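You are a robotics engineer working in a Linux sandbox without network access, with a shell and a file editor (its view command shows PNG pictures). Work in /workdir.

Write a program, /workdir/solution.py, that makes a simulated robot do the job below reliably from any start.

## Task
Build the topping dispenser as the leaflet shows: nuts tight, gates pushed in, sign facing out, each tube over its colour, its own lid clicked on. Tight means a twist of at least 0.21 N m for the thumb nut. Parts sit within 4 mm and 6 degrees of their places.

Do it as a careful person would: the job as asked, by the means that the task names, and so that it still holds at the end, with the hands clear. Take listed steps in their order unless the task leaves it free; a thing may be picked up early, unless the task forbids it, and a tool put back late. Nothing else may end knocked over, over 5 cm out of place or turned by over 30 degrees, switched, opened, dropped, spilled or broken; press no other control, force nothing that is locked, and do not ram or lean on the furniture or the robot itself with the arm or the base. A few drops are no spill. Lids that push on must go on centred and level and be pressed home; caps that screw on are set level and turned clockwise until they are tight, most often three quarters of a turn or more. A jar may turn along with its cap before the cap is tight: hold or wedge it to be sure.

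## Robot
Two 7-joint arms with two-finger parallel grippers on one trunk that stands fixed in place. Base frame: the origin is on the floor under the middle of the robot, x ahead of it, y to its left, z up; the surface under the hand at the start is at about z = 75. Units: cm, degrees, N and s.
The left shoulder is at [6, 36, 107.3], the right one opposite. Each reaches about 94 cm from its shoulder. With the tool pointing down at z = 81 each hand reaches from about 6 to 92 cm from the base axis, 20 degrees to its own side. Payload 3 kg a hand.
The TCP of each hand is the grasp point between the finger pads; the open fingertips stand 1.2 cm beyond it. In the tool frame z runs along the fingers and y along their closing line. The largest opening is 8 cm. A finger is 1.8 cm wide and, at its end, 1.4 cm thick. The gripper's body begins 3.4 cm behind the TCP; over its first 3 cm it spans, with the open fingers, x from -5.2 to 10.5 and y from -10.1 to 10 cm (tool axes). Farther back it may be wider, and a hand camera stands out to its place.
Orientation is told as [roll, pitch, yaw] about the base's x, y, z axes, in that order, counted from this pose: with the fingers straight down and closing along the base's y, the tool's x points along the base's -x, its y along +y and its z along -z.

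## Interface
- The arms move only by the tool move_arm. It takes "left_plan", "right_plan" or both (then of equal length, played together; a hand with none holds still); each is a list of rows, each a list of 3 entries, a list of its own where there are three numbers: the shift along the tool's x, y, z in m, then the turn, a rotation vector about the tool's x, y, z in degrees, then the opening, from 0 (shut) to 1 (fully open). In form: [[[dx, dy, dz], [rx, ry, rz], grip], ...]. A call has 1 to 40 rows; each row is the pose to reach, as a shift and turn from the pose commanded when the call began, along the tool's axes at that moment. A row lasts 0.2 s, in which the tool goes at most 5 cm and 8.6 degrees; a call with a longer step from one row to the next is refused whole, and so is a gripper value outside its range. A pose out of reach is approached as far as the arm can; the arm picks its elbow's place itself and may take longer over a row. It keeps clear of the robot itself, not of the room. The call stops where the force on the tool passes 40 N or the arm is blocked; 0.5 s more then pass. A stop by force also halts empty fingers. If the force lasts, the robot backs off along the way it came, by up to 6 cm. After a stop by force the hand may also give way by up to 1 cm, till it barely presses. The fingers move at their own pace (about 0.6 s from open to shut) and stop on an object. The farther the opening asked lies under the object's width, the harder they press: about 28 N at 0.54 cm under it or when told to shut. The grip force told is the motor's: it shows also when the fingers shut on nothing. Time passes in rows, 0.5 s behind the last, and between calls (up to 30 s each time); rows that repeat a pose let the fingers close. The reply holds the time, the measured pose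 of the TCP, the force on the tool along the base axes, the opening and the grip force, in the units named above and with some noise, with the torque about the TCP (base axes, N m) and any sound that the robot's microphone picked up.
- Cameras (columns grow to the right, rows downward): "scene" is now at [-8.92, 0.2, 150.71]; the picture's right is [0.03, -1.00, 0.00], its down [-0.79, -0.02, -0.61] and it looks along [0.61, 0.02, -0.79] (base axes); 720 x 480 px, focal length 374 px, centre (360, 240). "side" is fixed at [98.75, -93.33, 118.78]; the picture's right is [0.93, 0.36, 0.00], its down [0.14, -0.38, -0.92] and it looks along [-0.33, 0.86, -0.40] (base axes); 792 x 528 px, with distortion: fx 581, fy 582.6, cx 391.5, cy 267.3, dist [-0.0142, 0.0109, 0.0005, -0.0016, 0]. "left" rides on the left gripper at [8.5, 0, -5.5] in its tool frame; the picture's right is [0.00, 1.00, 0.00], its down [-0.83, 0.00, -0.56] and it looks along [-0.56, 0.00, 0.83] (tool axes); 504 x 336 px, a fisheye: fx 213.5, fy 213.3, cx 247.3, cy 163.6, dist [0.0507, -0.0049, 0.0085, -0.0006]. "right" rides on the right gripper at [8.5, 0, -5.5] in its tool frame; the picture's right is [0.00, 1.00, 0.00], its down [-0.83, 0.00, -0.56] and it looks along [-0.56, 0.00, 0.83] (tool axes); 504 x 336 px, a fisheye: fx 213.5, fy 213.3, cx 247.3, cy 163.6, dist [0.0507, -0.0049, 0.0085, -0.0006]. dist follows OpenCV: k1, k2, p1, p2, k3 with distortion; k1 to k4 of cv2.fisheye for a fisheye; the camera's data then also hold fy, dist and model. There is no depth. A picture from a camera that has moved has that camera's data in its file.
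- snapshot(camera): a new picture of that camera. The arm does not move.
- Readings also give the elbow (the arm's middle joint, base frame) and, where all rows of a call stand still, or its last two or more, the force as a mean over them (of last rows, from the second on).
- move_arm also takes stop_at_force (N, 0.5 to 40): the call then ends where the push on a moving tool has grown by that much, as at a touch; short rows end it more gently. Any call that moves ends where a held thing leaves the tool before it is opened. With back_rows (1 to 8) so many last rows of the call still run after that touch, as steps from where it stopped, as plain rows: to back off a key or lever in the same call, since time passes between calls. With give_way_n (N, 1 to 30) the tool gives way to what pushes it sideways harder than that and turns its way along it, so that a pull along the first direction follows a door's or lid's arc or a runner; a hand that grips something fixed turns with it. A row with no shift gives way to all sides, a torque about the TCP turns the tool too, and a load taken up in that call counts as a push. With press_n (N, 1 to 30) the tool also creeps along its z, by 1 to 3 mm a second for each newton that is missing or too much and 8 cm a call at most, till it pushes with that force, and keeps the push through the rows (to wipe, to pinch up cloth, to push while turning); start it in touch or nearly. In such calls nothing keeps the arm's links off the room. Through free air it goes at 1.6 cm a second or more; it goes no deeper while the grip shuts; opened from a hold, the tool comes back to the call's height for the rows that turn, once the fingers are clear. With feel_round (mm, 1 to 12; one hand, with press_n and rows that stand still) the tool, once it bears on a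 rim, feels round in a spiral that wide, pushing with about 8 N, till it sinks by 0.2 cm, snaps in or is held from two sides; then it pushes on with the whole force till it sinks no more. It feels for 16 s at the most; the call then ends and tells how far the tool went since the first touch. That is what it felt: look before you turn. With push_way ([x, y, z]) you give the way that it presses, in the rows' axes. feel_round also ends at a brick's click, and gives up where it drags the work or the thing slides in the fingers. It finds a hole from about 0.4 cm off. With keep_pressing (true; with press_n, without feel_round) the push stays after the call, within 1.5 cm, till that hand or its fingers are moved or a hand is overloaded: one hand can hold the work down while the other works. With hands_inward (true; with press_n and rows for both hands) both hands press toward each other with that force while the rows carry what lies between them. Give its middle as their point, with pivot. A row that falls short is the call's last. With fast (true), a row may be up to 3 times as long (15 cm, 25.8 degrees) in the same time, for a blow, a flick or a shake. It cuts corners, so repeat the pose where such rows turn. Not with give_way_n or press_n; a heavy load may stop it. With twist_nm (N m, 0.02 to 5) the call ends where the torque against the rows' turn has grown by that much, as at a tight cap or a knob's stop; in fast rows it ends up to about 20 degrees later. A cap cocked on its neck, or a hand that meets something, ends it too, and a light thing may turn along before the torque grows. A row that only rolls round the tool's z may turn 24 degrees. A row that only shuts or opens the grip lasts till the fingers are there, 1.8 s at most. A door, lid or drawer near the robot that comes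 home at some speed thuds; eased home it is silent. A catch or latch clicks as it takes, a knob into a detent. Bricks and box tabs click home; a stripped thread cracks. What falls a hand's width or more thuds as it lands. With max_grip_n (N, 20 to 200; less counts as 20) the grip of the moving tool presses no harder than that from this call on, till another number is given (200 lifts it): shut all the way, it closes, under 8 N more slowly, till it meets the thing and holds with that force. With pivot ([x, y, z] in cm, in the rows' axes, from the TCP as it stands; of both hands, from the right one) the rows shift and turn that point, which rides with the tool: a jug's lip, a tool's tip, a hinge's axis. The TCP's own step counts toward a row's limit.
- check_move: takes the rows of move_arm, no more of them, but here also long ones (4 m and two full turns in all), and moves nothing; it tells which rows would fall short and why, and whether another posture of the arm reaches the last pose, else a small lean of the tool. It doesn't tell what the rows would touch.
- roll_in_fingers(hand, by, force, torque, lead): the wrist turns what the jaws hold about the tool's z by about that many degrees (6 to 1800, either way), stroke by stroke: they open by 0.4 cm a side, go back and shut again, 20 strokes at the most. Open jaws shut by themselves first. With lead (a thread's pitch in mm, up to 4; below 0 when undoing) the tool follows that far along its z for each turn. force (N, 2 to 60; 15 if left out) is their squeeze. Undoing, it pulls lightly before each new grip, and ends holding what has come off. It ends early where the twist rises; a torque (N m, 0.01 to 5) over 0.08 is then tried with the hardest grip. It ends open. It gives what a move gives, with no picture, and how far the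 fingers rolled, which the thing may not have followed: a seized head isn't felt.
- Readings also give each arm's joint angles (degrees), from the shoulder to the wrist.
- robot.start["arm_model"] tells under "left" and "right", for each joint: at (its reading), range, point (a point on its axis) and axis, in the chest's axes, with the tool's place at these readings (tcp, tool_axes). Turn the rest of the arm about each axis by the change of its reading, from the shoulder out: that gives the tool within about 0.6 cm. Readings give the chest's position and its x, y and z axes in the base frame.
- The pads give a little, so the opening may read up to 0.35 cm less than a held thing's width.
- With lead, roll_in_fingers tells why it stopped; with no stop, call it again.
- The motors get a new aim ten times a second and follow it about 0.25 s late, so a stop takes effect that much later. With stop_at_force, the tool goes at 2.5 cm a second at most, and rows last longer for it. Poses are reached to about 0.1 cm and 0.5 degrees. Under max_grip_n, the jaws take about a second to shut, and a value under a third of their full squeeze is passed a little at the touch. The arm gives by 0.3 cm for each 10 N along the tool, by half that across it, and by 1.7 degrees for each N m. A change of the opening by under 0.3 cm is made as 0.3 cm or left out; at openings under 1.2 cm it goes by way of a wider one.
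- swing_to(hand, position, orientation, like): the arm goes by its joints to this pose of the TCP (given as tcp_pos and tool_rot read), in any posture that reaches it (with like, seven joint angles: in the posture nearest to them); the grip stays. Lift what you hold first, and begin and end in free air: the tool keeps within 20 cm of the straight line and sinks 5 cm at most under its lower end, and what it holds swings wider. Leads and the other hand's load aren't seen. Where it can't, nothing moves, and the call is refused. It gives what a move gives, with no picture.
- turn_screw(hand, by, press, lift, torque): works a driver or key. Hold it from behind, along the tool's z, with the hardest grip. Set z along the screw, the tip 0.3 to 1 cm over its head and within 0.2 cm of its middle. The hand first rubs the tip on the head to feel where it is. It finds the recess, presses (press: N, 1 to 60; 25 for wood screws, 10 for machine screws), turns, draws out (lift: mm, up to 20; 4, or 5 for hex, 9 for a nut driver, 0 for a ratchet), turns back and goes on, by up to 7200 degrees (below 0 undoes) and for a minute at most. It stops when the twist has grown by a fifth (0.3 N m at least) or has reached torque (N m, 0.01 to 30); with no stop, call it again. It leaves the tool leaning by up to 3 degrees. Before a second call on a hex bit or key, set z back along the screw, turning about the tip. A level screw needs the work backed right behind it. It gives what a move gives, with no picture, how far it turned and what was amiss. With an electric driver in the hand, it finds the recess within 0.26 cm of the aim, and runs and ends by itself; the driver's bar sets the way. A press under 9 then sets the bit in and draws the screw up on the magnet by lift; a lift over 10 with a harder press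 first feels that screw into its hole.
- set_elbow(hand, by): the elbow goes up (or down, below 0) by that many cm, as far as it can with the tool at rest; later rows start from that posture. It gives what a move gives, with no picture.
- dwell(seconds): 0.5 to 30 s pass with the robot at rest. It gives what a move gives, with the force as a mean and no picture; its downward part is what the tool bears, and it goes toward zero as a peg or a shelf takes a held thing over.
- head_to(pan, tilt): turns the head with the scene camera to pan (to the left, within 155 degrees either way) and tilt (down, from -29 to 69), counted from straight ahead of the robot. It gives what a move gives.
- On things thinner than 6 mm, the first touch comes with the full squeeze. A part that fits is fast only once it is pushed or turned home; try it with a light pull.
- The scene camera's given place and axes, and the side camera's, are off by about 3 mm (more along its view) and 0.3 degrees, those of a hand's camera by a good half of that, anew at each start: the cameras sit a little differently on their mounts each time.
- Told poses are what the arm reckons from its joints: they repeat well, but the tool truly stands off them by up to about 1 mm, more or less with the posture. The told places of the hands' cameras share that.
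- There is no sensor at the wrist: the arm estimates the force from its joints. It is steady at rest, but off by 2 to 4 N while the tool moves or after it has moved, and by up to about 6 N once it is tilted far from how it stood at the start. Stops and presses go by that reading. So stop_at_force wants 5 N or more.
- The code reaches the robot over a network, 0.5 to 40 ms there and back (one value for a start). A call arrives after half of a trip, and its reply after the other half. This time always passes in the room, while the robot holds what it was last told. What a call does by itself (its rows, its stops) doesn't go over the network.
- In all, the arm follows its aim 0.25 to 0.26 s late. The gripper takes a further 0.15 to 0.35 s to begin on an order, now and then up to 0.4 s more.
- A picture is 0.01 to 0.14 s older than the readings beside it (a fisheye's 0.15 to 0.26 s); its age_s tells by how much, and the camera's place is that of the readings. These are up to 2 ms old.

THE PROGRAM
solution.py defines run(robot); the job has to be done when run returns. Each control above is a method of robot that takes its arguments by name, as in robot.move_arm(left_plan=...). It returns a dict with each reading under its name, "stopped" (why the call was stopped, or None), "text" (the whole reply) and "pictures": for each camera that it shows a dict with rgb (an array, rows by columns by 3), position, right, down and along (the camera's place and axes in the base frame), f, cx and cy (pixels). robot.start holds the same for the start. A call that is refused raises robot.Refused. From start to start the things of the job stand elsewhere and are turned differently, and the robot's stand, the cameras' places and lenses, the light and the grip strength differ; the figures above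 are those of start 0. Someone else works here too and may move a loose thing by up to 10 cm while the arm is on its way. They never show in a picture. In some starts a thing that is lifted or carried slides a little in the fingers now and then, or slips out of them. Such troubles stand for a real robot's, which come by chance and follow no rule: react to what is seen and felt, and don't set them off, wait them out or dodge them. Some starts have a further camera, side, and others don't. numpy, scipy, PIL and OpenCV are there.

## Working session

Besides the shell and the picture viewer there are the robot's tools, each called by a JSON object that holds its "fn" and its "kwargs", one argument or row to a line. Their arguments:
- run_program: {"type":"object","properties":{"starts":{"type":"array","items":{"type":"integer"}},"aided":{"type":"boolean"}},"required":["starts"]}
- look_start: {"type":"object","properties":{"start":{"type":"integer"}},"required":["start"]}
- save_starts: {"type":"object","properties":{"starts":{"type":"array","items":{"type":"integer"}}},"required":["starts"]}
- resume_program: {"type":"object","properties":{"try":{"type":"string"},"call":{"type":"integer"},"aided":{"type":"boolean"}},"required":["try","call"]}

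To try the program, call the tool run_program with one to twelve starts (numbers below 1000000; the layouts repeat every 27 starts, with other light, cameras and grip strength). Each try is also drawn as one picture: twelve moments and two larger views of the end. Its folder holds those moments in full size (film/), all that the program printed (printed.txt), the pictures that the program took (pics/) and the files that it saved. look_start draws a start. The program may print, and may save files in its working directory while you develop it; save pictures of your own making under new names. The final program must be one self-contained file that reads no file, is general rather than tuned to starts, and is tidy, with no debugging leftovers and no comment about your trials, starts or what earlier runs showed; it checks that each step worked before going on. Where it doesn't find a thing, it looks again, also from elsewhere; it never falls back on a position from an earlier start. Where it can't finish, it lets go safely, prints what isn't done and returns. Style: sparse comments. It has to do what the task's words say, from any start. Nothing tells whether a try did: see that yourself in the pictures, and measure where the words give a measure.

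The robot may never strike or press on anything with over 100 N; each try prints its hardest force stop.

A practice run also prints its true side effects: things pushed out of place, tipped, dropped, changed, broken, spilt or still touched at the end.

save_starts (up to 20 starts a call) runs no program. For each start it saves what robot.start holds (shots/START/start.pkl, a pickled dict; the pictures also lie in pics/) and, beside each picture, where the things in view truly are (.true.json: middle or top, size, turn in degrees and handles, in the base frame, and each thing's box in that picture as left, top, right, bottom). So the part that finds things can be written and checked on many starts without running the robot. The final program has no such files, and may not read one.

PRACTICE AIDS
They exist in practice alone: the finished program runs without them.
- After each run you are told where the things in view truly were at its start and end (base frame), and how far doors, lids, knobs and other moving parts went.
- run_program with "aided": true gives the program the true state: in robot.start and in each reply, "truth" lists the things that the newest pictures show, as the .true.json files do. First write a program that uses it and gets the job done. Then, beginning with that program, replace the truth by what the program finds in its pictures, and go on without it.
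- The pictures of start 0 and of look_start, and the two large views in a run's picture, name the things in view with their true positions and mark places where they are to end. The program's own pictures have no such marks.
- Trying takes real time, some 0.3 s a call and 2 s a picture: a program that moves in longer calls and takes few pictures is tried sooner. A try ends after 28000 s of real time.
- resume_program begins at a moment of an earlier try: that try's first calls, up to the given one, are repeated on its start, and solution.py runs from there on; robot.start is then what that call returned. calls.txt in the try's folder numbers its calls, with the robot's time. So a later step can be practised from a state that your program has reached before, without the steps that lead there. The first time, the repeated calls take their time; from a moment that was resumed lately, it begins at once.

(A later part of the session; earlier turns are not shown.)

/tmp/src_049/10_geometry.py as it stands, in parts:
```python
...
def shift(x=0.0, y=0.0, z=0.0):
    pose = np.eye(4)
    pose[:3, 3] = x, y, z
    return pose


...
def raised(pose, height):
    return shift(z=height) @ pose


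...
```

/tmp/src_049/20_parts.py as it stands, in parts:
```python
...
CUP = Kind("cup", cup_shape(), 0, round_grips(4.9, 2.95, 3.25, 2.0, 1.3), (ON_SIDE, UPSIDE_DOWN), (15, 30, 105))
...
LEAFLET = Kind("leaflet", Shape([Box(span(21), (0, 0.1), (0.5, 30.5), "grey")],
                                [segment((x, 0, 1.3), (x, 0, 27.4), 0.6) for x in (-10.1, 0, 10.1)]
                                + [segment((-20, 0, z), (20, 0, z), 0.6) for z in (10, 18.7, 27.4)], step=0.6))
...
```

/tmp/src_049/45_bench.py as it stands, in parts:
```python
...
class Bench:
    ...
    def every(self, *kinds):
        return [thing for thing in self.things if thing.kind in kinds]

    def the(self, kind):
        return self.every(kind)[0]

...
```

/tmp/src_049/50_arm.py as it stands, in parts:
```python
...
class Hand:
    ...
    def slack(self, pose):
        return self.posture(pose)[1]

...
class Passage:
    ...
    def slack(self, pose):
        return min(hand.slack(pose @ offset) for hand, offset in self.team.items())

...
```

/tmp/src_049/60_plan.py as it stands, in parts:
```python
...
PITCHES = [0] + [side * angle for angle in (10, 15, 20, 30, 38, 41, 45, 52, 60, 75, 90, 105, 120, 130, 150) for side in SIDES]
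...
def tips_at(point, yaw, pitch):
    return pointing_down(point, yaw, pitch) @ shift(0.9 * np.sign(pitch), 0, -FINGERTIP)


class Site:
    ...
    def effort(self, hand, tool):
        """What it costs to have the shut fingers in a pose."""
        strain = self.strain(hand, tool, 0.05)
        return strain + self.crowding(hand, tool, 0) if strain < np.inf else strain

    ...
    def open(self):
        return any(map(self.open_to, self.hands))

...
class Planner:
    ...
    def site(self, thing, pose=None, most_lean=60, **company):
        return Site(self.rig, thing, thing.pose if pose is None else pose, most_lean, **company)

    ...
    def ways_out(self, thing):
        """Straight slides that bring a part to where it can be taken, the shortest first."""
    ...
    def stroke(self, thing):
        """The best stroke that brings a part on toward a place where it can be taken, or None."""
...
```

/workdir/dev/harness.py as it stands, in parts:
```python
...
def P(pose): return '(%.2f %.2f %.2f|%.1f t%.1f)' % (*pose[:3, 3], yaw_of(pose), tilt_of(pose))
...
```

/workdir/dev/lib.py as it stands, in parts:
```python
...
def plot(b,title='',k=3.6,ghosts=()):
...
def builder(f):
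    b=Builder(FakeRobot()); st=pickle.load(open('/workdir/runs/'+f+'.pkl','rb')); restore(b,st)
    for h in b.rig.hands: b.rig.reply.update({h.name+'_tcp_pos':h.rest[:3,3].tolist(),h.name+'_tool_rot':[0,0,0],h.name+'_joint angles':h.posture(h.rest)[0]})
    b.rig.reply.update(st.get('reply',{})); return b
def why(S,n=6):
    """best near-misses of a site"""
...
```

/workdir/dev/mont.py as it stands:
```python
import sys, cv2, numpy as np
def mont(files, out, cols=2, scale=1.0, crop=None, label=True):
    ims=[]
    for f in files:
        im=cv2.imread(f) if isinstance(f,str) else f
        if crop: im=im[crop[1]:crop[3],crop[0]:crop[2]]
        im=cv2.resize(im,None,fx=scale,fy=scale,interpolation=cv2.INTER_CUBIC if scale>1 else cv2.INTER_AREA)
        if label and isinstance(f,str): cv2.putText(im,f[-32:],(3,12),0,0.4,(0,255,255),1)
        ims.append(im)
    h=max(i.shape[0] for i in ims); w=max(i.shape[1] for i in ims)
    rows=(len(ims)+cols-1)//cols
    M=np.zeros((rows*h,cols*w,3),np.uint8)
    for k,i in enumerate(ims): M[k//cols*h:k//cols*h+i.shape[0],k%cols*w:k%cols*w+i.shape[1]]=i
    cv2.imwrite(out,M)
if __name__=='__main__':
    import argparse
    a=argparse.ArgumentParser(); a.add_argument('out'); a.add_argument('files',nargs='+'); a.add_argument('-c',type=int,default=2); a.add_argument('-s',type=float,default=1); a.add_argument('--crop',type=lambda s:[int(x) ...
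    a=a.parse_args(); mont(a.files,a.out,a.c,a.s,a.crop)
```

```bash
cd /workdir && cat dev/lib.py | head -80; sed -n 1,269p src/20_parts.py
```

```text
import os; os.environ.update(OPENBLAS_NUM_THREADS="1")
import sys,glob,json,time; sys.path.insert(0,'/workdir/dev')
from cam import load
from mont import mont
for _f in sorted(glob.glob('/workdir/src/[0-9]*.py')): exec(compile(open(_f).read(),_f,'exec'))
exec(open('/workdir/dev/harness.py').read())
NAMES={'dispenser stand':STAND,'crumb tray':TRAY,'dispenser bridge':BRIDGE,'topping sign':SIGN,'topping cup':CUP,'valve body':VALVE,'slide gate':GATE,'chocolate chip tube':TUBE,'sprinkle tube':TUBE,'pistachio tube':TUBE}
def truth(s):
    th=[]
    for f in sorted(glob.glob(f'/workdir/shots/{s}/pics/*.true.json')):
        for t in json.load(open(f))['things']:
            if not any(u['name']==t['name'] and u.get('centre')==t.get('centre') for u in th): th.append(t)
    return th
MOUNT=shift(8.5,0,-5.5)@turn(y=-34.2)@turn(z=90)
def fview(f,gap=8.):
    p=load(f); told=np.eye(4); told[:3]=np.column_stack([p[k] for k in("right","down","along","position")])
    m=shift(*([-.11,-.03,.03] if 'left' in f else [.04,.02,.06]))@MOUNT
    v=View(p,told@inverse(m),m,gap); v.name=f; return v
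def sviews(s):
    vs=[fview(f) for f in sorted(glob.glob(f'/workdir/runs/008_start{s}/pics/*t.png')+glob.glob(f'/workdir/runs/01[01]_start{s}/pics/*t.png')) if '000_' not in f]
    for h in('left','right'):
        own=[v for v in vs if h in v.name]; align_with_fingertips(own); g=np.median([v.grey for v in own],0)
        for v in own: v.grey=g
    return vs
SS=(0,1,2,4,5,9,12,14,18,21,23,26)
def bench(s): return undump(pickle.load(open(f'/workdir/benches/{s}.pkl','rb')))
COL={'stand':(0,0,0),'crumb tray':(150,150,150),'bridge':(60,150,200),'cup':(200,200,200),'thumb nut':(40,40,40),'valve body':(200,120,80),'slide gate':(0,120,255),'tube':(160,60,160),'brown lid':(30,60,100),'pink lid':(180,130,255),'green lid':(40,170,40),'rack':(110,190,220),'leaflet':(215,235,215),'easel':(190,215,190),'table':(240,240,240),'wall':(100,100,100)}
def plot(b,title='',k=3.6,ghosts=()):
    c=b.table.pose[:2,3]; W,H=int(128*k),int(86*k); im=np.full((H,W,3),255,'u1')
    px=lambda p:np.round(np.stack([W/2-(p[...,1]-c[1])*k,H/2-(p[...,0]-c[0])*k],-1)).astype('i4')
    for t in [b.table,b.wall]+b.every(EASEL_FOOT)+[t for t in b.things if t.kind is not EASEL_FOOT]:
        for h in t.kind.shape.hulls: cv2.fillConvexPoly(im,cv2.convexHull(px(apply(t.pose,h))),COL.get(t.kind.name,(0,0,220)))
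        if t.kind is STAND: cv2.line(im,*map(tuple,px(apply(t.pose,[(-9,-5,0),(9,-5,0)])).tolist()),(255,255,255),1)
    for t in ghosts: cv2.polylines(im,[cv2.convexHull(px(apply(t.pose,t.kind.shape.hulls[0])))],True,(0,0,255))
    for y in(-36,36): cv2.circle(im,tuple(px(np.array([6,y])).tolist()),int(80*k),(255,180,180))
    cv2.putText(im,str(title),(20,18),0,.6,(0,0,255),2); return im
class FakeRobot:
    Refused=KeyError
    def __init__(s): s.start=pickle.load(open('/workdir/shots/0/start.pkl','rb'))
def offline(b):
    rig=Rig(FakeRobot()); rig.bench=b
    for h in rig.hands: rig.reply[h.name+'_tcp_pos']=h.rest[:3,3].tolist(); rig.reply[h.name+'_tool_rot']=[0,0,0]
    return rig,Planner(rig)
def records(run):
    d=glob.glob(f'/workdir/runs/{run}')[0]; out={}
    with open(d+'/views.pkl','rb') as f:
        while True:
            try: r=pickle.load(f)
            except EOFError: break
            r['dir']=d; out[r['call']]=r
    return out
def unpickled(f):
    with open(f,'rb') as f:
        while True:
            try: yield pickle.load(f)
            except EOFError: return
@lru_cache(3)
def _jpgs(f): return dict(unpickled(f))
def rview(r):
    p=dict(_jpgs(r['dir']+'/jpg_%02d.pkl'%(r['call']//100))[r['call']]); p['rgb']=cv2.imdecode(np.frombuffer(p['jpg'],'u1'),1)[...,::-1]
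    v=View(p,r['tool'],r['mount'],r['gap'],r['grey']); v.truth=p['truth']
    return v,(undump(r['things']) if r['things'] else None)
def grid(v,pose,axis,at,a0,a1,b0,b1,s,gamma=1.,tick=1.):
    i,j={'z':(0,1),'y':(0,2),'x':(1,2)}[axis]; a,b=np.meshgrid(np.arange(a0,a1,1/s),np.arange(b1,b0,-1/s)); Q=np.full(a.shape+(3,),float(at)); Q[...,i]=a; Q[...,j]=b
    im=cv2.remap(v.rgb[...,::-1].copy(),v.project(apply(pose,Q)).astype('f4'),None,cv2.INTER_CUBIC); im=(255*np.clip(im/255,0,1)**gamma).astype('u1')
    A,B=[np.arange(np.ceil(l/tick)*tick,h,tick) for l,h in((a0,a1),(b0,b1))]
    for a in A:
        for b in B: cv2.circle(im,(int(round((a-a0)*s)),int(round((b1-b)*s))),1,(0,0,255),-1)
        cv2.putText(im,'%g'%a,(int((a-a0)*s)-4,10),0,0.35,(0,0,255))
    for b in B: cv2.putText(im,'%g'%b,(0,int((b1-b)*s)+3),0,0.35,(0,0,255))
    return im
def builder(f):
    b=Builder(FakeRobot()); st=pickle.load(open('/workdir/runs/'+f+'.pkl','rb')); restore(b,st)
    for h in b.rig.hands: b.rig.reply.update({h.name+'_tcp_pos':h.rest[:3,3].tolist(),h.name+'_tool_rot':[0,0,0],h.name+'_joint angles':h.posture(h.rest)[0]})
    b.rig.reply.update(st.get('reply',{})); return b
def why(S,n=6):
    """best near-misses of a site"""
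    rig=S.rig; out=[]
    for p,g,h in itertools.product(PITCHES,S.grips,rig.hands):
        for y in g.yaws if g.pitches[0]<=p<=g.pitches[1] else ():


# ---------------------------------------------------------------- the kit

SIDES = (-1, 1)
COLUMNS = (-1, 0, 1)
PITCH = 7.6
ROW_Y = 0.7
POST_X = 14.0
CLIP_Y = -4.9
BASE_TOP = 1.6
POST_TOP = 9.4
TRAY_FLOOR = 0.4
NUT_HEIGHT = 1.77
SIGN_LENGTH = 18
BRIDGE_RIBS = [k * PITCH + side * 2.645 for k in COLUMNS for side in SIDES]
FLAVOURS = ("brown", "pink", "green")


@dataclass(frozen=True)
class Grip:
    """Where the TCP goes on a part, how wide the part is there, and the hand's turns about the part's z."""
    centre: tuple
    width: float
    yaws: tuple = (0,)
    cost: float = 0.0
    play: float = 1.6
    pitches: tuple = (-180, 180)
    rough: bool = False  # good only for moving the part on the table
    slant: tuple = (0, 0, 0)  # of the grip's axes against the part's


@dataclass(eq=False)
class Kind:
    name: str
    shape: Shape
    period: int = 360  # of its symmetry about z, 0 if it is round
    grips: tuple = ()
    tipped: tuple = ()  # other ways to lie than upright
    rights_itself: tuple = ()  # tilts from which it drops to a less tipped way to lie
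    leads: tuple = ((0, 0, 0),)  # the points that enter its seat first
    twins: tuple = ()  # turns after which it looks nearly the same
    deck: float = None  # the height at which a fallen part may lie on it
    lift: float = 2.0  # the height over the table at which it is carried

    @property
    def long(self):
        return self.shape.radius > 6

    @cached_property
    def symmetries(self):
        return [turn(z=yaw) for yaw in range(0, 360, self.period or 15)]

    @cached_property
    def propped(self):
        """Evenly spread ways to lean on something."""
        step, most = (8, 40) if self.long else (30 if self.period else 12, 180)
        return [self.resting(turn(x=tilt) @ turn(z=spin)) for tilt in range(step, (180 if self.tipped else most) + 1, step)
                for spin in np.arange(0, self.period * (tilt <= most) or 1, step / max(np.sin(np.radians(tilt)), 0.01))]

    def resting(self, rotation):
        return shift(z=-apply(rotation, self.shape.skin)[:, 2].min()) @ rotation

    def tilted(self, pose, tilt):
        """A pose on the table like the given one, but with another tilt."""
        return raised(self.resting(pose @ turn(*tilt_axis(pose) * (tilt - tilt_of(pose)))), TABLE_Z)

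    def less_tipped(self, pose):
        """The poses in which a part that is turned back from this one may be let go, the most upright first."""
        ups = np.array([(way @ symmetry)[2, :3] for way in self.tipped for symmetry in self.symmetries])
        tilts = [tilt for tilt in map(round, map(tilt_of, self.tipped))
                 if tilt < tilt_of(pose) - 20 and (ups @ self.tilted(pose, tilt)[2, :3]).max() > 0.98]
        tilts += [tilt for tilt in self.rights_itself if tilt < tilt_of(pose) + (20 if self.long else -50)]
        return [self.tilted(pose, tilt) for tilt in sorted({0, *tilts})]

    def settled(self, pose):
        return self.tilted(pose, max(tilt for tilt in (0, *map(tilt_of, self.tipped)) if tilt < tilt_of(pose) + 5))


@dataclass(eq=False)
class Thing:
    kind: Kind
    pose: np.ndarray
    score: float = 1.0
    flavour: str = None
    parent: "Thing" = None

    @property
    def centre(self):
        return apply(self.pose, self.kind.shape.centre)

    def distance(self, points):
        return self.kind.shape.distance(apply(inverse(self.pose), points))

    def is_near(self, other):
        return np.linalg.norm(self.centre - other.centre) < 0.9 * min(self.kind.shape.radius, 3.5)

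    def bears(self, other):
        x, y, z = apply(inverse(self.pose), other.centre)
        return z > (self.kind.deck or np.inf) and self.kind.shape.distance(np.array([(x, y, 0.1)]))[0] < 0

    def covers(self, other):
        back = inverse(self.pose)
        return self.kind.shape.hides(apply(back, other.surface(80)), apply(back, other.centre + 50 * UP)).mean() > 0.25

    def surface(self, count=10000):
        return apply(self.pose, thinned(self.kind.shape.skin, count))


def span(half, middle=0.0):
    return middle - half, middle + half


def stand_shape():
    rib, clip = (BASE_TOP, BASE_TOP + 0.4), (BASE_TOP, 2.8)
    solids = [Box(span(15.74), span(6.03), (0, 1.43), "black")]
    for side in SIDES:
        solids += [Round((BASE_TOP, POST_TOP), 0.9, at=(side * POST_X, ROW_Y)),
                   Round((POST_TOP, 11.65), 0.37, at=(side * POST_X, ROW_Y)),
                   Box(span(6.05), span(0.14, ROW_Y + side * 4.05), rib),
                   Box(span(0.14, side * 11.85), span(2.5, ROW_Y), rib),
                   Box(span(0.15, side * 9.25), span(0.62, CLIP_Y), clip)]
        solids += [Box(span(0.84, side * 8.26), span(0.16, CLIP_Y + cheek * 0.46), clip) for cheek in SIDES]
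    return Shape(solids)


def tray_shape():
    solids = [Box(span(11.2), span(3.4), (0, 0.28), "grey", drawn=False)]
    solids += [Round((0.28, 0.72), 2.94, bore=2.67, at=(k * PITCH, 0)) for k in COLUMNS]
    for side, (half, z) in itertools.product(SIDES, ((3.42, (0.2, 0.7)), (3.55, (0.7, 1.2)), (3.66, (1.2, 1.6)))):
        solids += [Box(span(7.8 + half), span(0.05, side * half), z, drawn=False),
                   Box(span(0.05, side * (7.8 + half)), span(half), z, drawn=False)]
    return Shape(solids, [rectangle(7.8 + half, half, z, 0.3) for half, z in ((3.77, 1.6), (3.58, 1.6), (3.32, 0.28))])


def bridge_shape():
    ribs = [Box(span(0.125, x), span(2.2), (1.2, 1.6), drawn=False) for x in BRIDGE_RIBS]
    holes = [(k * PITCH, 0, 1.15, -9) for k in COLUMNS] + [(side * POST_X, 0, 0.45, -9) for side in SIDES]
    return Shape([Box(span(15.7), span(2.8), (0, 1.2), "wood", holes=holes)] + ribs)


def valve_shape():
    return Shape([Round((0, 2.2), 1.06), Box(span(2.4), span(2.5), (2.2, 2.66), "grey"),
                  *[Box((side * 1.59, side * 2.4), span(2.5), (2.66, 3.52)) for side in SIDES],
                  Box(span(2.4), span(2.5), (3.52, 4.04), "grey"), Round((4.04, 5.5), 2.06, bore=1.6)], step=0.2)


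def sign_shape():
    labels = [Box(span(2.8, 6 * k), (-0.23, -0.2), (1.4, 2.5), colour, drawn=False)
              for k, colour in enumerate(FLAVOURS, -1)]
    back = Box(span(SIGN_LENGTH / 2), (0.19, 0.2), (1.4, 2.5), "grey", drawn=False)
    return Shape([Box(span(SIGN_LENGTH / 2), span(0.2), (0, 2.6)), back, *labels], step=0.2)


def cup_shape():
    return Shape([Round((0, 0.33), 2.45), Round((0.33, 3.15), 2.45, "grey", bore=2.16)], step=0.2)


def gate_shape():
    return Shape([Box(span(1.39), (-1.85, 2.88), (0, 0.7), "orange"),
                  Box(span(1.39), (2.88, 3.19), (0.17, 0.53), drawn=False),
                  Box(span(1.36), (-3.18, -1.85), (0, 2.53), "orange")],
                 [segment((-1.39, 3.19, z), (1.39, 3.19, z), 0.2) for z in (0.17, 0.53)], step=0.2)


def tube_shape(spout="filled", filling="filled"):
    return Shape([Round((0, 1.85), 1.48, spout), Round((1.85, 3.05), (1.48, 2.45), spout),
                  Round((3.05, 7.5), 2.45, filling), Round((7.5, 8.9), 2.45), Round((8.9, 9.1), 2.45, "grey")],
                 [circle(0, 0, 3.05, 2.45, 0.2)], step=0.2)


def lid_shape(colour):
    return Shape([Round((0, 0.7), 2.79, colour, bore=2.5), Round((0.7, 1.37), 2.79, colour)], step=0.2)


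def holder_shape():
    rails = [Box(span(6), (side * 0.35, side * 0.94), (0.56, 1.56), "wood") for side in SIDES]
    return Shape([Box(span(6), span(2.2), (0, 0.56), "wood")] + rails)


def outline_shape(top):
    return Shape([Box(span(15.7), span(2.8, ROW_Y), (POST_TOP, 12.4)), Box(span(10.4), span(2.8, ROW_Y), (12.4, top))],
                 step=2)


def axial_grips(width, *heights, yaws=(0,)):
    return tuple(Grip((0, 0, z), width, yaws, 0.3 * k) for k, z in enumerate(heights))


def round_grips(width, *heights):
    """Grips on the axis, and one short of it for a part that is hard to reach."""
    return axial_grips(width, *heights) + (Grip((0.9, 0, heights[1]), width, (0,), 5, 1.6, (30, 60), True),)


def turning_grips(width, *heights):
    """Slanted grips just short of the axis, with which a flat round part can be stood on its rim."""
    return tuple(Grip((0.3 * side, 0, z), width, (0,), 1, 1.6, tuple(sorted((38 * side, 150 * side))), True)
                 for z in heights for side in SIDES)


def makeshift_grips(thing):
    """Level grips from all sides on a part as it lies. It may turn as the fingers shut."""
    skin, rotation, grips = thing.surface(), thing.pose[:3, :3], []
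    grid = np.stack(np.meshgrid(*map(spread, skin.min(0), skin.max(0), [0.12] * 3)), -1).reshape(-1, 3)
    body = grid[thing.distance(grid) < 0.05] - thing.pose[:3, 3]
    low, high = body[:, 2].min(), body[:, 2].max()
    for tips, yaw in itertools.product((high - 0.9, (low + high) / 2 - 0.45), range(0, 180, 15)):
        upper = body[body[:, 2] > tips] @ turn(z=yaw)[:3, :3]
        middle = upper[:, 0].mean()
        x, y, z = upper[np.abs(upper[:, 0] - middle) < 0.9].T
        width, core = np.ptp(y), y[(np.abs(x - middle) < 0.3) & (z > tips + 0.3)]
        if width < 7 and len(core) and np.ptp(y[z > tips + 0.3]) > width - 0.15:
            centre = apply(turn(z=yaw), (middle, y.min() + width / 2, tips + 1.25))
            grips.append(Grip(tuple(centre), width, (yaw, yaw + 180), 3 * (width - np.ptp(core)), min(1.6, 8 - width),
                              (-52, 52), True, tuple(rotvec(rotation.T))))
    return grips


ON_SIDE, UPSIDE_DOWN = turn(x=90), turn(x=180)
ACROSS = (90, 270)
OFF_CENTRE = (Grip((3, 0, 1.65), 5.6, (0, 180), 3, rough=True),)
STAND = Kind("stand", stand_shape(), deck=BASE_TOP)
TRAY = Kind("crumb tray", tray_shape(), 180,
            tuple(Grip((x, 3.6, z), 0.3, (0, 180), z + abs(x)) for x in (0, -4, 4, -8, 8) for z in (1.95, 2.15)),
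            deck=TRAY_FLOOR)
BRIDGE = Kind("bridge", bridge_shape(), 180,
              (*axial_grips(5.6, 1.4, 1.7), *OFF_CENTRE,
               *[Grip((x, 0, z), 5.54, ACROSS, z + x / 4, 0.66) for x in (0, PITCH) for z in (2.46, 2.6, 2.7)],
               *[Grip((x, 0, 0.3), 5.6, (0, 180), x, rough=True, slant=(180, 0, 0)) for x in (3, 6)],
               *[Grip((x, 0, 0.72), 5.6, (0, 180), x + 3, pitches=(0, 0), rough=True, slant=(180, 0, 0)) for x in (0, 4)],
               Grip((0, -0.6, 2.4), 1.2, cost=3, rough=True, slant=(-90, 0, 0))),
              (ON_SIDE, UPSIDE_DOWN), (60,), ((-POST_X, 0, 0), (POST_X, 0, 0)), deck=1.2)
CUP = Kind("cup", cup_shape(), 0, round_grips(4.9, 2.95, 3.25, 2.0, 1.3), (ON_SIDE, UPSIDE_DOWN), (15, 30, 105))
NUT = Kind("thumb nut", Shape([Round((0.4, NUT_HEIGHT), 1.46, "black", bore=0.39), Round((0, 0.4), 0.9)], step=0.2), 0,
           axial_grips(2.95, 1.6, 1.95) + turning_grips(2.95, 1.7, 0.1), (ON_SIDE, UPSIDE_DOWN), (15, 30, 105))
VALVE = Kind("valve body", valve_shape(), 180,
             (Grip((0, 0, 5.5), 4.1, range(0, 180, 15), pitches=(0, 0)), Grip((0, 0, 5.72), 4.1, range(0, 180, 15), 0.3),
              Grip((0, 0, 3.7), 4.8, (90,), -3), Grip((0, 0, 3.7), 5.0, cost=-3),
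              Grip((0, 0, 2.3), 4.8, (90,), 2, rough=True)),
             tuple(turn(*axis) for tilt in (56, 90, 103) for axis in ((tilt, 0), (0, tilt))) + (UPSIDE_DOWN,),
             twins=(turn(z=90),))
GATE = Kind("slide gate", gate_shape(), 360,
            (Grip((0, -2.9, 2.0), 2.8, ACROSS), Grip((0, -2.5, 1.9), 2.8, ACROSS, 0.3),
             Grip((0, -3.4, 2.0), 2.8, ACROSS, 1.5), Grip((0, -2.52, 2.4), 1.35, (0, 180), 0.5),
             *[Grip((0.5 * side, -2.52, 2.4), 1.35, (0, 180), 2, rough=True) for side in SIDES],
             *[Grip((0, -1.4, z), 2.8, ACROSS, 2, rough=True) for z in (1.7, 0.2)]),
            (turn(y=90), turn(y=-90), turn(x=90), turn(x=-160)), (15, 30, 70), ((-1.4, 3.2, 0), (1.4, 3.2, 0)))
TUBE = Kind("tube", tube_shape(), 0, round_grips(5.0, 7.4, 8.4, 6.0, 4.6), (ON_SIDE,))
TUBE_SHAPES = {flavour: tube_shape(flavour, "black" if flavour == "brown" else flavour) for flavour in FLAVOURS}
LIDS = [Kind(f"{colour} lid", lid_shape(colour), 0, round_grips(5.6, 1.4, 1.7) + turning_grips(5.6, -0.3),
             (ON_SIDE, UPSIDE_DOWN), (15, 30)) for colour in FLAVOURS]
SIGN = Kind("sign", sign_shape(), 360, (Grip((0, 0, 2.6), 0.4, (0, 180)),), (turn(x=90), turn(x=-90)))
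HOLDER = Kind("sign holder", holder_shape(), 360,
              tuple(Grip((0, 0, z), 1.9, (0, 180), cost, pitches=(-20, 20)) for z, cost in ((1.95, 0), (2.2, 0.5))),
              lift=0.7)
IN_HOLDER = shift(z=0.6)
RACK_FLOOR = 0.65
RACK_HOLES = [(8.2 * k, y, radius, RACK_FLOOR) for k in COLUMNS for y, radius in ((4, 1.64), (-4, 1.25))]
RACK = Kind("rack", Shape([Box(span(11.5), span(7), (0, 2.75), "wood", holes=RACK_HOLES)]), deck=2.75)
LEAFLET = Kind("leaflet", Shape([Box(span(21), (0, 0.1), (0.5, 30.5), "grey")],
                                [segment((x, 0, 1.3), (x, 0, 27.4), 0.6) for x in (-10.1, 0, 10.1)]
                                + [segment((-20, 0, z), (20, 0, z), 0.6) for z in (10, 18.7, 27.4)], step=0.6))
LEAFLET_LEAN = turn(x=-30)
EASEL_FOOT = Kind("easel", Shape([Box(span(21), (0, 18.5), (0, 0.5))], step=1), deck=0.5)
TABLE_HALF = np.array([40.5, 60.0])
TABLE = Kind("table", Shape([Box(*map(span, TABLE_HALF), (-0.1, 0), "grey")], step=1.5), 180, deck=0)
ELBOW_ROOM = Kind("room for a hand", Shape([Round((-5, 10), 11)], step=3))
HALF_BUILT, BUILT = Kind("half a dispenser", outline_shape(13.9)), Kind("dispenser", outline_shape(22.4))
WALL = Kind("wall", Shape([Box(span(150), (0, 40), (0, 100))], step=10))
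```

```bash
cd /workdir && cat src/50_arm.py
```

```text
# ---------------------------------------------------------------- arms

FINGERS_DOWN = np.diag([-1.0, 1.0, -1.0, 1.0])
UPPER_ARM, FOREARM, FOREARM_KINK = 32.66, 39.28, np.radians(12.1)
WRIST_OFFSET, FLANGE_TO_TCP = 8.8, 21.0
FOREARM_BALLS = np.array([(0, 0, 5.7), (0, 4, 5.7), (0, 8, 6), (5, 9, 4.8), (10, 8, 4.6), (15, 6.5, 5), (19, 3.5, 6.2),
                          (23, 0, 6.5), (29, 0, 6.5)])  # back from the wrist, toward the side link, radius
ARM_BALLS = 18
JOINT_MARGINS = (8, 8, 8, 2, 8, 8, 6)
RISES = np.array([0, 3, 6, 10, 15, 21, 28])
DETOURS = (0, 0.4, 1, 0.15)
BULGES = (0, -0.2, 0.2, -0.4, 0.4)
FULLY_OPEN, FINGERTIP = 8.0, 1.2
GENTLE, FIRM = 20, 200
PICTURE_AGE = 0.4


def pointing_down(position, yaw=0.0, pitch=0.0, roll=0.0):
    return shift(*position) @ turn(z=yaw) @ turn(y=pitch) @ turn(x=roll) @ FINGERS_DOWN


def lean_of(tool):
    return 180 - tilt_of(tool)


def balls(points, radius):
    return np.column_stack([points, np.full(len(points), radius)])


@lru_cache(maxsize=None)
def hand_balls(gap):
    """The hand and the last link as balls (x, y, z, radius) in the tool frame."""
    body = [Box(span(2.2), span(10), (-5, -3.5)), Box(span(2.9), span(10), (-10.5, -5.5)),
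            Box((-5.1, -3), span(1.5), (-7.7, -4.1)), Box((7.5, 10.4), span(1.4), (-8, -4.7)),
            Box((3, 8), span(1), (-10, -7.5))]
    parts = [balls(solid.skin(1.0), 0.3) for solid in body]
    for side in SIDES:
        for thickness, z in ((1.4, (-0.9, 1.2)), (1.9, (-1.9, -1.3)), (2.5, (-3.4, -2.2))):
            parts.append(balls(Box(span(0.9), (side * gap / 2, side * (gap / 2 + thickness)), z).skin(0.5), 0))
    parts += [balls([(0, 0, z) for z in (-13, -17, -21, -25)], 5), balls([(-5, 5 * side, -12.6) for side in SIDES], 2.5)]
    return np.vstack(parts)


def coarse(own):
    """Fewer and larger balls for an arm."""
    return np.vstack([own[:-ARM_BALLS:7] + (0, 0, 0, 0.5), own[-ARM_BALLS:]])


def clearance(first, second):
    return (cdist(first[:, :3], second[:, :3]) - first[:, 3:] - second[:, 3]).min()


def over_table(own):
    return (own[:, 2] - own[:, 3]).min() - TABLE_Z


def bulged(path, bulge):
    return [shift(*bulge * np.sin(np.pi * k / len(path))) @ pose for k, pose in enumerate(path, 1)]


class Hand:
    """One arm: its readings, what it holds and where it can go."""

    def __init__(self, rig, name):
        self.rig, self.name = rig, name
        self.side = 1 if name == "left" else -1
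        self.shoulder = np.array(rig.reply["chest position"]) + (6, 36 * self.side, 0)
        self.opening = FULLY_OPEN
        picture, told = rig.reply["pictures"][name], np.eye(4)
        told[:3] = np.column_stack([picture[key] for key in ("right", "down", "along", "position")])
        self.mount = inverse(self.pose) @ told
        self.grey = self.load = self.hold = self.grip = None
        self.failures, self.alone = [], {self: np.eye(4)}
        self.model = {key: np.array(value, float) for key, value in rig.robot.start["arm_model"][name].items()}

    def reading(self, key):
        return np.array(self.rig.reply[f"{self.name}_{key}"], float)

    @property
    def pose(self):
        roll, pitch, yaw = self.reading("tool_rot")
        return pointing_down(self.reading("tcp_pos"), yaw, pitch, roll)

    @property
    def gap(self):
        return float(self.reading("finger_gap"))

    @property
    def rest(self):
        outward = self.side * self.rig.bench.table.pose[1, 3] + TABLE_HALF[1] - 16
        return pointing_down((46, self.side * np.clip(outward, 37, 50), 112))

    def posture(self, pose):
        """The joint angles with the elbow up, the slack to their limits, and the elbow, wrist and forearm axis."""
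        along = pose[:3, 2]
        flange = pose[:3, 3] - FLANGE_TO_TCP * along
        crank = unit((flange - self.shoulder) * (1, 1, 0))
        for _ in range(3):
            offset = flange - WRIST_OFFSET * crank - self.shoulder
            reach, out = np.linalg.norm(offset), unit(offset * (1, 1, 0))
            corner = np.arccos(np.clip((FOREARM ** 2 + reach ** 2 - UPPER_ARM ** 2) / (2 * FOREARM * reach), -1, 1))
            dip = corner - np.arcsin(offset[2] / reach)
            bend = np.arctan2(-along[2], along @ out) - dip - FOREARM_KINK
            slope = dip + FOREARM_KINK + min(bend - 0.2, 0)
            forearm = np.cos(slope) * out - np.sin(slope) * UP
            crank = unit(forearm - along * (forearm @ along))
        wrist = self.shoulder + offset
        elbow = wrist + FOREARM * (np.sin(dip) * UP - np.cos(dip) * out)
        left = np.array([-out[1], out[0], 0])
        lift = np.degrees(np.arctan2((elbow - self.shoulder) @ out, elbow[2] - self.shoulder[2])) - 14.6
        twist = np.degrees(np.arctan2(along @ left, -along @ (np.sin(slope) * out + np.cos(slope) * UP)))
        roll = np.degrees(np.arctan2(-crank @ pose[:3, 1], -crank @ pose[:3, 0]))
        joints = [-self.side * np.degrees(np.arctan2(out[1], out[0])), lift, 0, 90 + np.degrees(slope) - lift,
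                  -self.side * twist, np.degrees(np.arccos(forearm @ along)), wrapped(self.side * roll + 45) - 45]
        slack = min(71.7 - reach, reach - 23.5, (np.degrees(bend) - 10) / 3, (80 - abs(twist)) / 5,
                    (140 - joints[5]) / 3, (154 - abs(joints[6] + 45)) / 4)
        return joints, slack, (elbow, wrist, forearm)

    def slack(self, pose):
        return self.posture(pose)[1]

    def chain(self, joints):
        """The tool's pose, and a point and the axis of each joint."""
        frame, points, axes = shift(*self.rig.reply["chest position"]), [], []
        for point, axis, angle in zip(self.model["point"], self.model["axis"], joints - self.model["at"]):
            points.append(apply(frame, point))
            axes.append(frame[:3, :3] @ axis)
            frame = frame @ shift(*point) @ turn(*axis * angle) @ shift(*-point)
        tool = shift(*self.model["tcp"])
        tool[:3, :3] = self.model["tool_axes"].T
        return frame @ tool, np.array(points), np.array(axes)

    def follow(self, path):
        """The arm's places along a path as the robot's least joint motion leads it, or None near a limit.

        At a joint's limit the robot would throw its elbow aside.
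        """
        joints, arms = self.reading("joint angles"), []
        if max(apart(self.pose, path[0])) > 10:
            joints = np.array(self.posture(path[0])[0])
        low, high = self.model["range"].T
        margins = np.minimum(JOINT_MARGINS, np.minimum(joints - low, high - joints) - 1.5).clip(-0.5)
        for pose in path:
            for _ in range(2 if arms else 6):
                tool, points, axes = self.chain(joints)
                jacobian = np.vstack([np.radians(np.cross(axes, tool[:3, 3] - points)).T, axes.T])
                joints = joints + jacobian.T @ np.linalg.solve(jacobian @ jacobian.T + 1e-4 * np.eye(6),
                                                               difference(tool, pose))
            if (np.minimum(joints - low, high - joints) < margins).any():
                return None
            arms.append((points[3], points[4], axes[4] * np.sign(axes[4] @ (points[4] - points[3]))))
        return arms

    def balls(self, pose, gap, arm=None):
        elbow, wrist, forearm = arm or self.posture(pose)[2]
        aside = self.side * unit(np.cross(pose[:3, 2], forearm))
        link = np.column_stack([wrist + FOREARM_BALLS[:, :2] @ [-forearm, aside], FOREARM_BALLS[:, 2]])
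        hand = hand_balls(round(gap, 1)).copy()
        hand[:, :3] = apply(pose, hand[:, :3])
        return np.vstack([hand, link, balls(elbow + np.outer((-5, 0, 5), unit(np.cross(wrist - elbow, forearm))), 7.3)])


class Passage:
    """A frame's way to a goal.

    The team tells where each tool is in that frame, the hold where the load is, and idle where another hand will be.
    """

    def __init__(self, rig, team, start, goal, load, hold, idle=()):
        self.rig, self.team, self.start, self.goal, self.idle = rig, team, start, goal, dict(idle)
        carried = [load, *rig.bench.riders(load)] if load else []
        self.things = [rig.bench.wall, *rig.bench.others(*carried)]
        self.least_slack = min(0, self.slack(start) - 0.2, self.slack(goal) - 0.2)
        self.cargo, self.lowest = np.zeros((0, 3)), TABLE_Z + 14.5
        if load:
            skins = [apply(hold @ inverse(load.pose), thing.surface(300)) for thing in carried]
            self.cargo = np.vstack(skins)
            hang = max(pose[2, 3] - apply(pose, self.cargo)[:, 2].min() for pose in (start, goal))
            self.lowest = TABLE_Z + load.kind.lift + max(hang, np.ptp(apply(start, skins[0])[:, 2]) - 0.3 if len(team) == 1 else 0)

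    def slack(self, pose):
        return min(hand.slack(pose @ offset) for hand, offset in self.team.items())

    def room(self, pose, arms=(None, None), level=True):
        tools = {hand: pose @ offset for hand, offset in self.team.items()}
        own = [hand.balls(tools[hand], max(hand.gap, hand.opening), arm) + (0, 0, 0, 0.01 * level)
               for hand, arm in zip(tools, arms)]
        own.append(balls(apply(pose, self.cargo), 0.01))
        return min(*self.rig.rooms(np.vstack(own), self.things), self.rig.arms_apart({**self.idle, **tools}))

    def passes(self, before, pose, arms, need, level):
        space, midway = self.room(pose, arms, level), nudged(before, difference(before, pose) / 2)
        return space > need and (space == 3 or self.room(midway, arms, level) > need)

    def free(self, up, across, down):
        path = [self.start] + up + across + down
        if min(map(self.slack, path)) <= self.least_slack:
            return False
        arms = [hand.follow([pose @ offset for pose in path]) for hand, offset in self.team.items()]
        if not all(arms):
            return False
        states = list(zip(path, zip(*arms)))
        aloft = min(self.room(*states[k]) for k in (len(up), -len(down) - 1))
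        needs = ([(min(0.2, self.room(*states[0], False) - 0.3), False)] * len(up)
                 + [(np.clip(aloft - 0.3, 0.2, 1.2), True)] * len(across)
                 + [(np.clip(self.room(*states[-1], False) - 0.3, 0, 0.2), False)] * len(down))
        return all(self.passes(before, *state, *need) for before, state, need in zip(path, states[1:], needs))

    def rise(self, pose, height):
        way = between(pose, raised(pose, max(height - pose[2, 3], 0)), 2.6 / len(self.team), 7)
        return list(itertools.takewhile(lambda each: self.slack(each) > self.least_slack + 0.1, [pose] + way))

    def ceiling(self, pose, height):
        """A pose raised toward a height as far as the arms reach."""
        for step in (16, 8, 4, 2, 1, 0.5):
            higher = raised(pose, np.clip(height - pose[2, 3], 0, step))
            pose = higher if self.slack(higher) > 0.4 else pose
        return pose

    def level_way(self):
        """A way up, across and down that keeps clear of everything, or None."""
        home, pace = np.mean([hand.shoulder[:2] for hand in self.team], axis=0) * 0.6 + (56, 0), 1 / len(self.team)
        for detour, height, long_way in itertools.product(DETOURS, self.lowest + RISES, (0, 1)):
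            up, down = self.rise(self.start, height), self.rise(self.goal, height)[::-1]
            across = between(up[-1], down[0], (2.8 if detour else 3.8) * pace, 7.5 * pace, long_way)
            if detour:
                bulge = np.append(home - across[len(across) // 2][:2, 3], 0) * detour
                track = bulged(across + across[-1:] * int(np.linalg.norm(bulge) * 2 - len(across)), bulge)
                across = through([up[-1], *[self.ceiling(pose, height) for pose in track[:-1]], down[0]], 4.2 * pace, 7.5 * pace)
            if self.free(up[1:], across, down[1:]):
                return up[1:] + across + down[1:]
        return None

    def floor(self, pose):
        """The least height at which a pose has room, also for a load that has slid down a little."""
        need = min(self.room(pose) - 0.3, 2.2)
        lower = (raised(pose, height - pose[2, 3]) for height in np.arange(self.lowest, pose[2, 3], 1.5))
        height = next((low for low in lower if self.slack(low) > self.least_slack and self.room(low) > need), pose)[2, 3]
        return min(height + min((height - self.lowest) / 4, 1.5), pose[2, 3])

    def sagging(self, track):
        """The way up, across and down under a level track that rises as late and sinks as early as it can."""
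        heights = np.array([self.start[2, 3], *map(self.floor, track), self.goal[2, 3]])
        heights = np.minimum(np.maximum.accumulate(heights), np.maximum.accumulate(heights[::-1])[::-1])
        corners = [raised(pose, height - pose[2, 3]) for pose, height in zip(track, heights[1:])]
        return (through([self.start, corners[0]], 2.6, 7), through(corners, 0.6, 1.1)[::-7][::-1],
                through([corners[-1], self.goal], 2.6, 7))

    def hazard(self, path):
        edges = sum(not on_table(self.rig.bench.table, pose[:3, 3], 8) for pose in path)
        return 3 * edges + sum(np.clip(pose[2, 3] - self.lowest, 0.3, 8) for pose in path)

    def low_way(self):
        """A way on which the load would have little to fall and is off the table's edges, or None."""
        path = self.level_way()
        if path is None:
            return None
        top, aside = max(pose[2, 3] for pose in path), np.cross(UP, (self.goal - self.start)[:3, 3])
        level = [raised(pose, top - pose[2, 3]) for pose in [self.start] + path]
        track = through(level, 2, 4)
        ways = [self.sagging(level[:1] + bulged(track, share * aside)) for share in BULGES if track and top > self.lowest + 2]
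        return next((sum(way, []) for way in sorted(ways, key=lambda way: self.hazard(sum(way, []))) if self.free(*way)), path)


class Rig:
    """The robot: its plain moves, its pictures and its ways round the things on the bench."""

    def __init__(self, robot):
        self.robot, self.reply = robot, dict(robot.start)
        self.hands = [Hand(self, "left"), Hand(self, "right")]
        self.bench, self.lost, self.heard = None, [], ""

    def other(self, hand):
        return self.hands[hand is self.hands[0]]

    def call(self, control, **arguments):
        try:
            reply = getattr(self.robot, control)(**arguments)
        except self.robot.Refused as refusal:
            raise Trouble(f"{control} was refused: {refusal}") from None
        self.reply.update(reply)
        self.heard += "".join(line for line in reply["text"].splitlines() if line.startswith("heard"))
        for hand in self.hands:
            if hand.load:
                self.bench.relocate(hand.load, hand.pose @ hand.hold)
        return reply

    def plans(self, paths):
        length, plans = max(map(len, paths.values())), {}
        for hand, path in paths.items():
            back = inverse(hand.pose)
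            steps = [back @ path[min(k, len(path) - 1)] for k in range(length)]
            plans[f"{hand.name}_plan"] = [[(step[:3, 3] / 100).tolist(), rotvec(step).tolist(),
                                           float(np.clip(hand.opening / FULLY_OPEN, 0, 1))] for step in steps]
        return plans

    def safe(self, hand, path, room):
        """Whether a path keeps the joints off their limits and the arm off the tall things."""
        arms = hand.follow(path)
        if not arms or not self.bench:
            return bool(arms)
        rooms = [self.rooms(hand.balls(pose, 0, arm)[-ARM_BALLS:], self.bench.tall).min() for pose, arm in zip(path, arms)]
        return min(rooms) > min(room, rooms[0] - 0.2)

    def play(self, paths, **options):
        """Runs the hands along their paths. Tells whether a touch that was asked for has ended the move."""
        for hand, path in paths.items():
            if not self.safe(hand, [hand.pose] + path, 0.2):
                self.raise_elbow(hand, 0)
                if not self.safe(hand, [hand.pose] + path, -0.4):
                    hand.failures.append(path[-1])
                    raise Trouble("a move wouldn't be safe for the arm")
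        for first in range(0, max(map(len, paths.values())), 40):
            part = {hand: path[first:first + 40] or [hand.pose] for hand, path in paths.items()}
            reply = self.call("move_arm", **self.plans(part), **options)
            stopped = reply["stopped"]
            for hand in paths:
                if hand.load and (hand.gap < 0.35 * hand.grip.width or "left the tool" in (stopped or "")):
                    self.bench.drop(hand.load)
                    self.lost.append(hand.load)
                    hand.load = None
                    raise Trouble(f"the {self.lost[-1].kind.name} has slipped")
            if "out of reach" in reply["text"]:
                raise Trouble("a pose was out of reach")
            if stopped and not options:
                raise Trouble(f"a move was stopped: {stopped}")
            if stopped:
                return True
        return False

    def move(self, hand, goal, step=2.5, **options):
        return self.play({hand: between(hand.pose, goal, step, 7)}, **options)

    def settle_at(self, hand, goal, points=((0, 0, 0),), way=UP):
        """Moves to a pose, and again till some points in the tool frame are on their lines along the way."""
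        for tolerance in (0.05, 0.05, 0.06, 0.07, 0.08, 0.1):
            self.move(hand, goal)
            error = np.linalg.norm(np.cross(apply(hand.pose, points) - apply(goal, points), way), axis=1).max()
            if error < tolerance:
                break
        if tolerance > 0.07: log("   settle", tolerance, error)  #DEV

    def set_jaws(self, hand, opening, squeeze=FIRM):
        hand.opening = min(opening, FULLY_OPEN)
        if all(self.play({hand: [hand.pose] * 3}, max_grip_n=squeeze) for _ in range(3)):
            raise Trouble("the fingers are blocked")

    def carry(self, team, path, **options):
        return self.play({hand: [pose @ offset for pose in path] for hand, offset in team.items()}, **options)

    def look(self, hand):
        time.sleep(PICTURE_AGE)
        picture = self.call("snapshot", camera=hand.name)["pictures"][hand.name]
        view = View(picture, hand.pose, hand.mount, hand.gap, hand.grey)
        view.carried = [(hand.load.kind.shape, hand.load.pose)] if hand.load else []
        return view

    def rooms(self, own, things):
        """The distances of some balls, up to 3 cm, from each thing. Those of the fingers count threefold."""
        rooms = np.full(len(things), 3.0)
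        for k, thing in enumerate(things):
            offsets = own[:, :3] - thing.centre
            near = own[np.einsum("ij,ij->i", offsets, offsets) < (thing.kind.shape.radius + own[:, 3] + 3) ** 2]
            if len(near):
                rooms[k] = ((thing.distance(near[:, :3]) - near[:, 3]) * np.where(near[:, 3], 1, 3)).min(initial=3)
        return rooms

    def free_above(self, own, things, room):
        """Whether some balls have room on their way straight up."""
        return all(self.rooms(own + (0, 0, height, 0), things).min() > room for height in spread(0, 12, 1.2))

    def arms_apart(self, poses):
        return clearance(*[coarse(hand.balls(poses.get(hand, hand.pose), hand.opening)) for hand in self.hands])

    def route(self, team, start, goal, load=None, hold=np.eye(4), idle=()):
        return Passage(self, team, start, goal, load, hold, idle).level_way()

    def file_in(self, goals):
        """An order in which the hands can go from their rests to their goals, or None."""
        return next(((first, second) for first, second in itertools.permutations(goals)
                     if self.route(first.alone, first.rest, goals[first], idle={second: second.rest})
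                     and self.route(second.alone, second.rest, goals[second], idle={first: goals[first]})), None)

    def stops(self, hand, start, goal, load=None, hold=np.eye(4), idle=()):
        """The poses at which a hand halts on its way to a goal, to bring its elbow up again, or None."""
        for stops in ([goal], [raised(goal, 11), goal], [raised(start, 11), raised(goal, 11), goal], [hand.rest, goal]):
            if all(hand.slack(stop) > 0 for stop in stops[:-1]) and all(
                    self.route(hand.alone, *leg, load, hold, idle) for leg in zip([start] + stops, stops)):
                return stops
        return None

    def raise_elbow(self, hand, tolerance=0.7):
        upright = hand.posture(hand.pose)[2]
        if (upright[0][2] - hand.chain(hand.reading("joint angles"))[1][3, 2] > tolerance
                and self.rooms(hand.balls(hand.pose, 0)[-ARM_BALLS:], [self.bench.wall, *self.bench.things]).min() > 0.5):
            self.call("set_elbow", hand=hand.name, by=15)
            log("   elbow", hand.chain(hand.reading("joint angles"))[1][3] - upright[0], hand.reading("joint angles"))  #DEV

    def travel(self, hand, goal, opening=None):
        self.raise_elbow(hand)
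        for stop in self.stops(hand, hand.pose, goal, hand.load, hand.hold) or [goal]:
            passage = Passage(self, hand.alone, hand.pose, stop, hand.load, hand.hold)
            path = passage.low_way() if hand.load else passage.level_way()
            if hand.load and path: log("  carry", [int(p[2, 3] - passage.lowest + 0.5) for p in path], [int(p[2, 3] - passage.lowest + 0.5) for p in passage.level_way()] if _S["file"] is None else "")  #DEV
            if path is None:
                raise Trouble(f"the {hand.name} hand has no free way")
            if hand.load and self.bench.riders(hand.load):
                path = through([hand.pose] + path, 1.2, 4)
            self.play({hand: path + [stop]})
            self.raise_elbow(hand)
        if opening not in (None, hand.opening):
            self.set_jaws(hand, opening)

    def park(self, hand):
        """Brings an arm to rest, straightening it farther in first if its elbow would meet the wall."""
        inner = shift(8, -14 * hand.side, 0) @ hand.rest
        direct = self.route(hand.alone, hand.pose, hand.rest) or not self.stops(hand, hand.pose, inner)
        for pose in [hand.rest] if direct else [inner, hand.rest]:
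            if max(apart(hand.pose, pose)) > 3:
                self.travel(hand, pose)
            if np.abs(hand.reading("joint angles") - hand.posture(pose)[0]).max() > (15 if direct else 5):
                self.straighten(hand, pose[:3, 3])

    def straighten(self, hand, position):
        """Points the tool straight down in free air, with the elbow up."""
        self.call("swing_to", hand=hand.name, position=position.tolist(), orientation=[0, 0, 0],
                  like=[float(angle) for angle in hand.posture(pointing_down(position))[0]])

    def make_ready(self, hand):
        """Gets the other arm out of the way, and straightens this one if its elbow has wandered."""
        self.park(self.other(hand))
        if abs(hand.reading("joint angles")[2]) > 25:
            self.park(hand)
```

```bash
cd /workdir && sed -n 80,100p dev/lib.py; cat > /tmp/t5.py <<'E'
exec(open('/workdir/dev/lib.py').read())
B=builder('049_start185/state_05'); b=B.bench; pl=B.planner
c=[t for t in b.every(CUP) if not t.parent][0]; c.pose=shift(94.4,3.8,75)
cv2.imwrite('/tmp/m.png',plot(b,k=7))
print(P(b.table.pose),P(b.the(LEAFLET).pose))
S=pl.site(c); why(S,10)
t=time.time(); w=pl.ways_out(c); print(np.round(w,1),time.time()-t)
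print(pl.stroke(c),time.time()-t)
for h in B.rig.hands:
  for pt in [(92.1,4.5,78.45),(94.4,3.8,77),(98.5,2.5,75.5)]:
    o=[(round(h.slack(tips_at(pt,y,p)),1),y,p,round(h.slack(raised(tips_at(pt,y,p),12)),1),S.effort(h,tips_at(pt,y,p))) for y in range(0,360,15) for p in PITCHES if abs(p)<65]
    print(h.name,pt,sorted(o,reverse=True)[:5])
E
timeout 200 python /tmp/t5.py
```

```text
        for y in g.yaws if g.pitches[0]<=p<=g.pitches[1] else ():
            for sy in S.turns:
                t=sy@tool_on_part(g,y,p)
                if lean_of(t)>S.most_lean+3 or h.slack(t)<-3: continue
                own=h.balls(t,g.width+g.play); r=rig.rooms(own,S.things); o=rig.other(h); ap=rig.rooms(np.vstack([coarse(own)+(0,0,z,0) for z in range(0,26,3)]),rig.bench.tall)
                m={'slack':h.slack(t)-.4,'slack12':h.slack(raised(t,12))-.4,'table':over_table(own)-.1,'self':rig.rooms(own,[S.part])[0]-.1,S.things[r.argmin()].kind.name:r.min()-.35,'arms':rig.arms_apart({h:raised(t,12),o:o.rest})-3,'app_'+rig.bench.tall[ap.argmin()].kind.name:ap.min()-.2}
                out.append((-sum(min(v,0) for v in m.values()),'%s %s y%d p%d lean%.0f yaw%.0f '%(h.name,np.round(g.centre,1),y,p,lean_of(t),yaw_of(t))+' '.join('%s%.1f'%kv for kv in m.items() if kv[1]<0)))
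    print(S.part.kind.name,P(S.part.pose),sum(o[0]==0 for o in out),'open'); [print('  ',o[1]) for o in sorted(out)[:n]]
(62.60 -23.25 75.00|-0.1 t0.0) (82.44 -24.93 75.00|-90.8 t30.0)
cup (94.40 3.80 75.00|0.0 t0.0) 0 open
[[ -3.1   2.6   0. ]
 [ -1.4   7.9   0. ]
 [ -4.    6.9   0. ]
 [ -7.5   2.7   0. ]
 [ -8.    0.    0. ]
 [ -7.5  -2.7   0. ]
 [ -9.2  -7.7   0. ]
 [-14.  -24.2   0. ]] 12.869113206863403
None 26.040058135986328
left (92.1, 4.5, 78.45) [(np.float64(-0.8), 345, -52, np.float64(-1.2), inf), (np.float64(-0.8), 165, 52, np.float64(-1.2), inf), (np.float64(-0.9), 330, -52, np.float64(-0.7), inf), (np.float64(-1.1), 180, 52, np.float64(0.5), inf), (np.float64(-1.1), 0, -52, np.float64(0.5), inf)]
left (94.4, 3.8, 77) [(np.float64(-3.4), 180, 60, np.float64(-0.8), inf), (np.float64(-3.4), 0, -60, np.float64(-0.8), inf), (np.float64(-3.5), 315, -60, np.float64(-1.0), inf), (np.float64(-3.5), 135, 60, np.float64(-1.0), inf), (np.float64(-3.6), 345, -52, np.float64(-0.9), inf)]
left (98.5, 2.5, 75.5) [(np.float64(-8.0), 180, 60, np.float64(-5.4), inf), (np.float64(-8.0), 0, -60, np.float64(-5.4), inf), (np.float64(-8.1), 345, -52, np.float64(-5.3), inf), (np.float64(-8.1), 315, -60, np.float64(-5.6), inf), (np.float64(-8.1), 165, 52, np.float64(-5.3), inf)]
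right (92.1, 4.5, 78.45) [(np.float64(-4.1), 225, 60, np.float64(-1.9), inf), (np.float64(-4.1), 45, -60, np.float64(-1.6), inf), (np.float64(-4.2), 210, 52, np.float64(-1.7), inf), (np.float64(-4.2), 195, 60, np.float64(-1.4), inf), (np.float64(-4.2), 195, 52, np.float64(-1.8), inf)]
right (94.4, 3.8, 77) [(np.float64(-6.2), 225, 60, np.float64(-3.7), inf), (np.float64(-6.2), 45, -60, np.float64(-3.7), inf), (np.float64(-6.3), 210, 52, np.float64(-3.7), inf), (np.float64(-6.3), 180, 60, np.float64(-3.8), inf), (np.float64(-6.3), 30, -52, np.float64(-3.7), inf)]
right (98.5, 2.5, 75.5) [(np.float64(-9.8), 225, 60, np.float64(-7.2), inf), (np.float64(-9.8), 180, 60, np.float64(-7.3), inf), (np.float64(-9.8), 45, -60, np.float64(-7.2), inf), (np.float64(-9.8), 0, -60, np.float64(-7.3), inf), (np.float64(-9.9), 210, 52, np.float64(-7.2), inf)]
```

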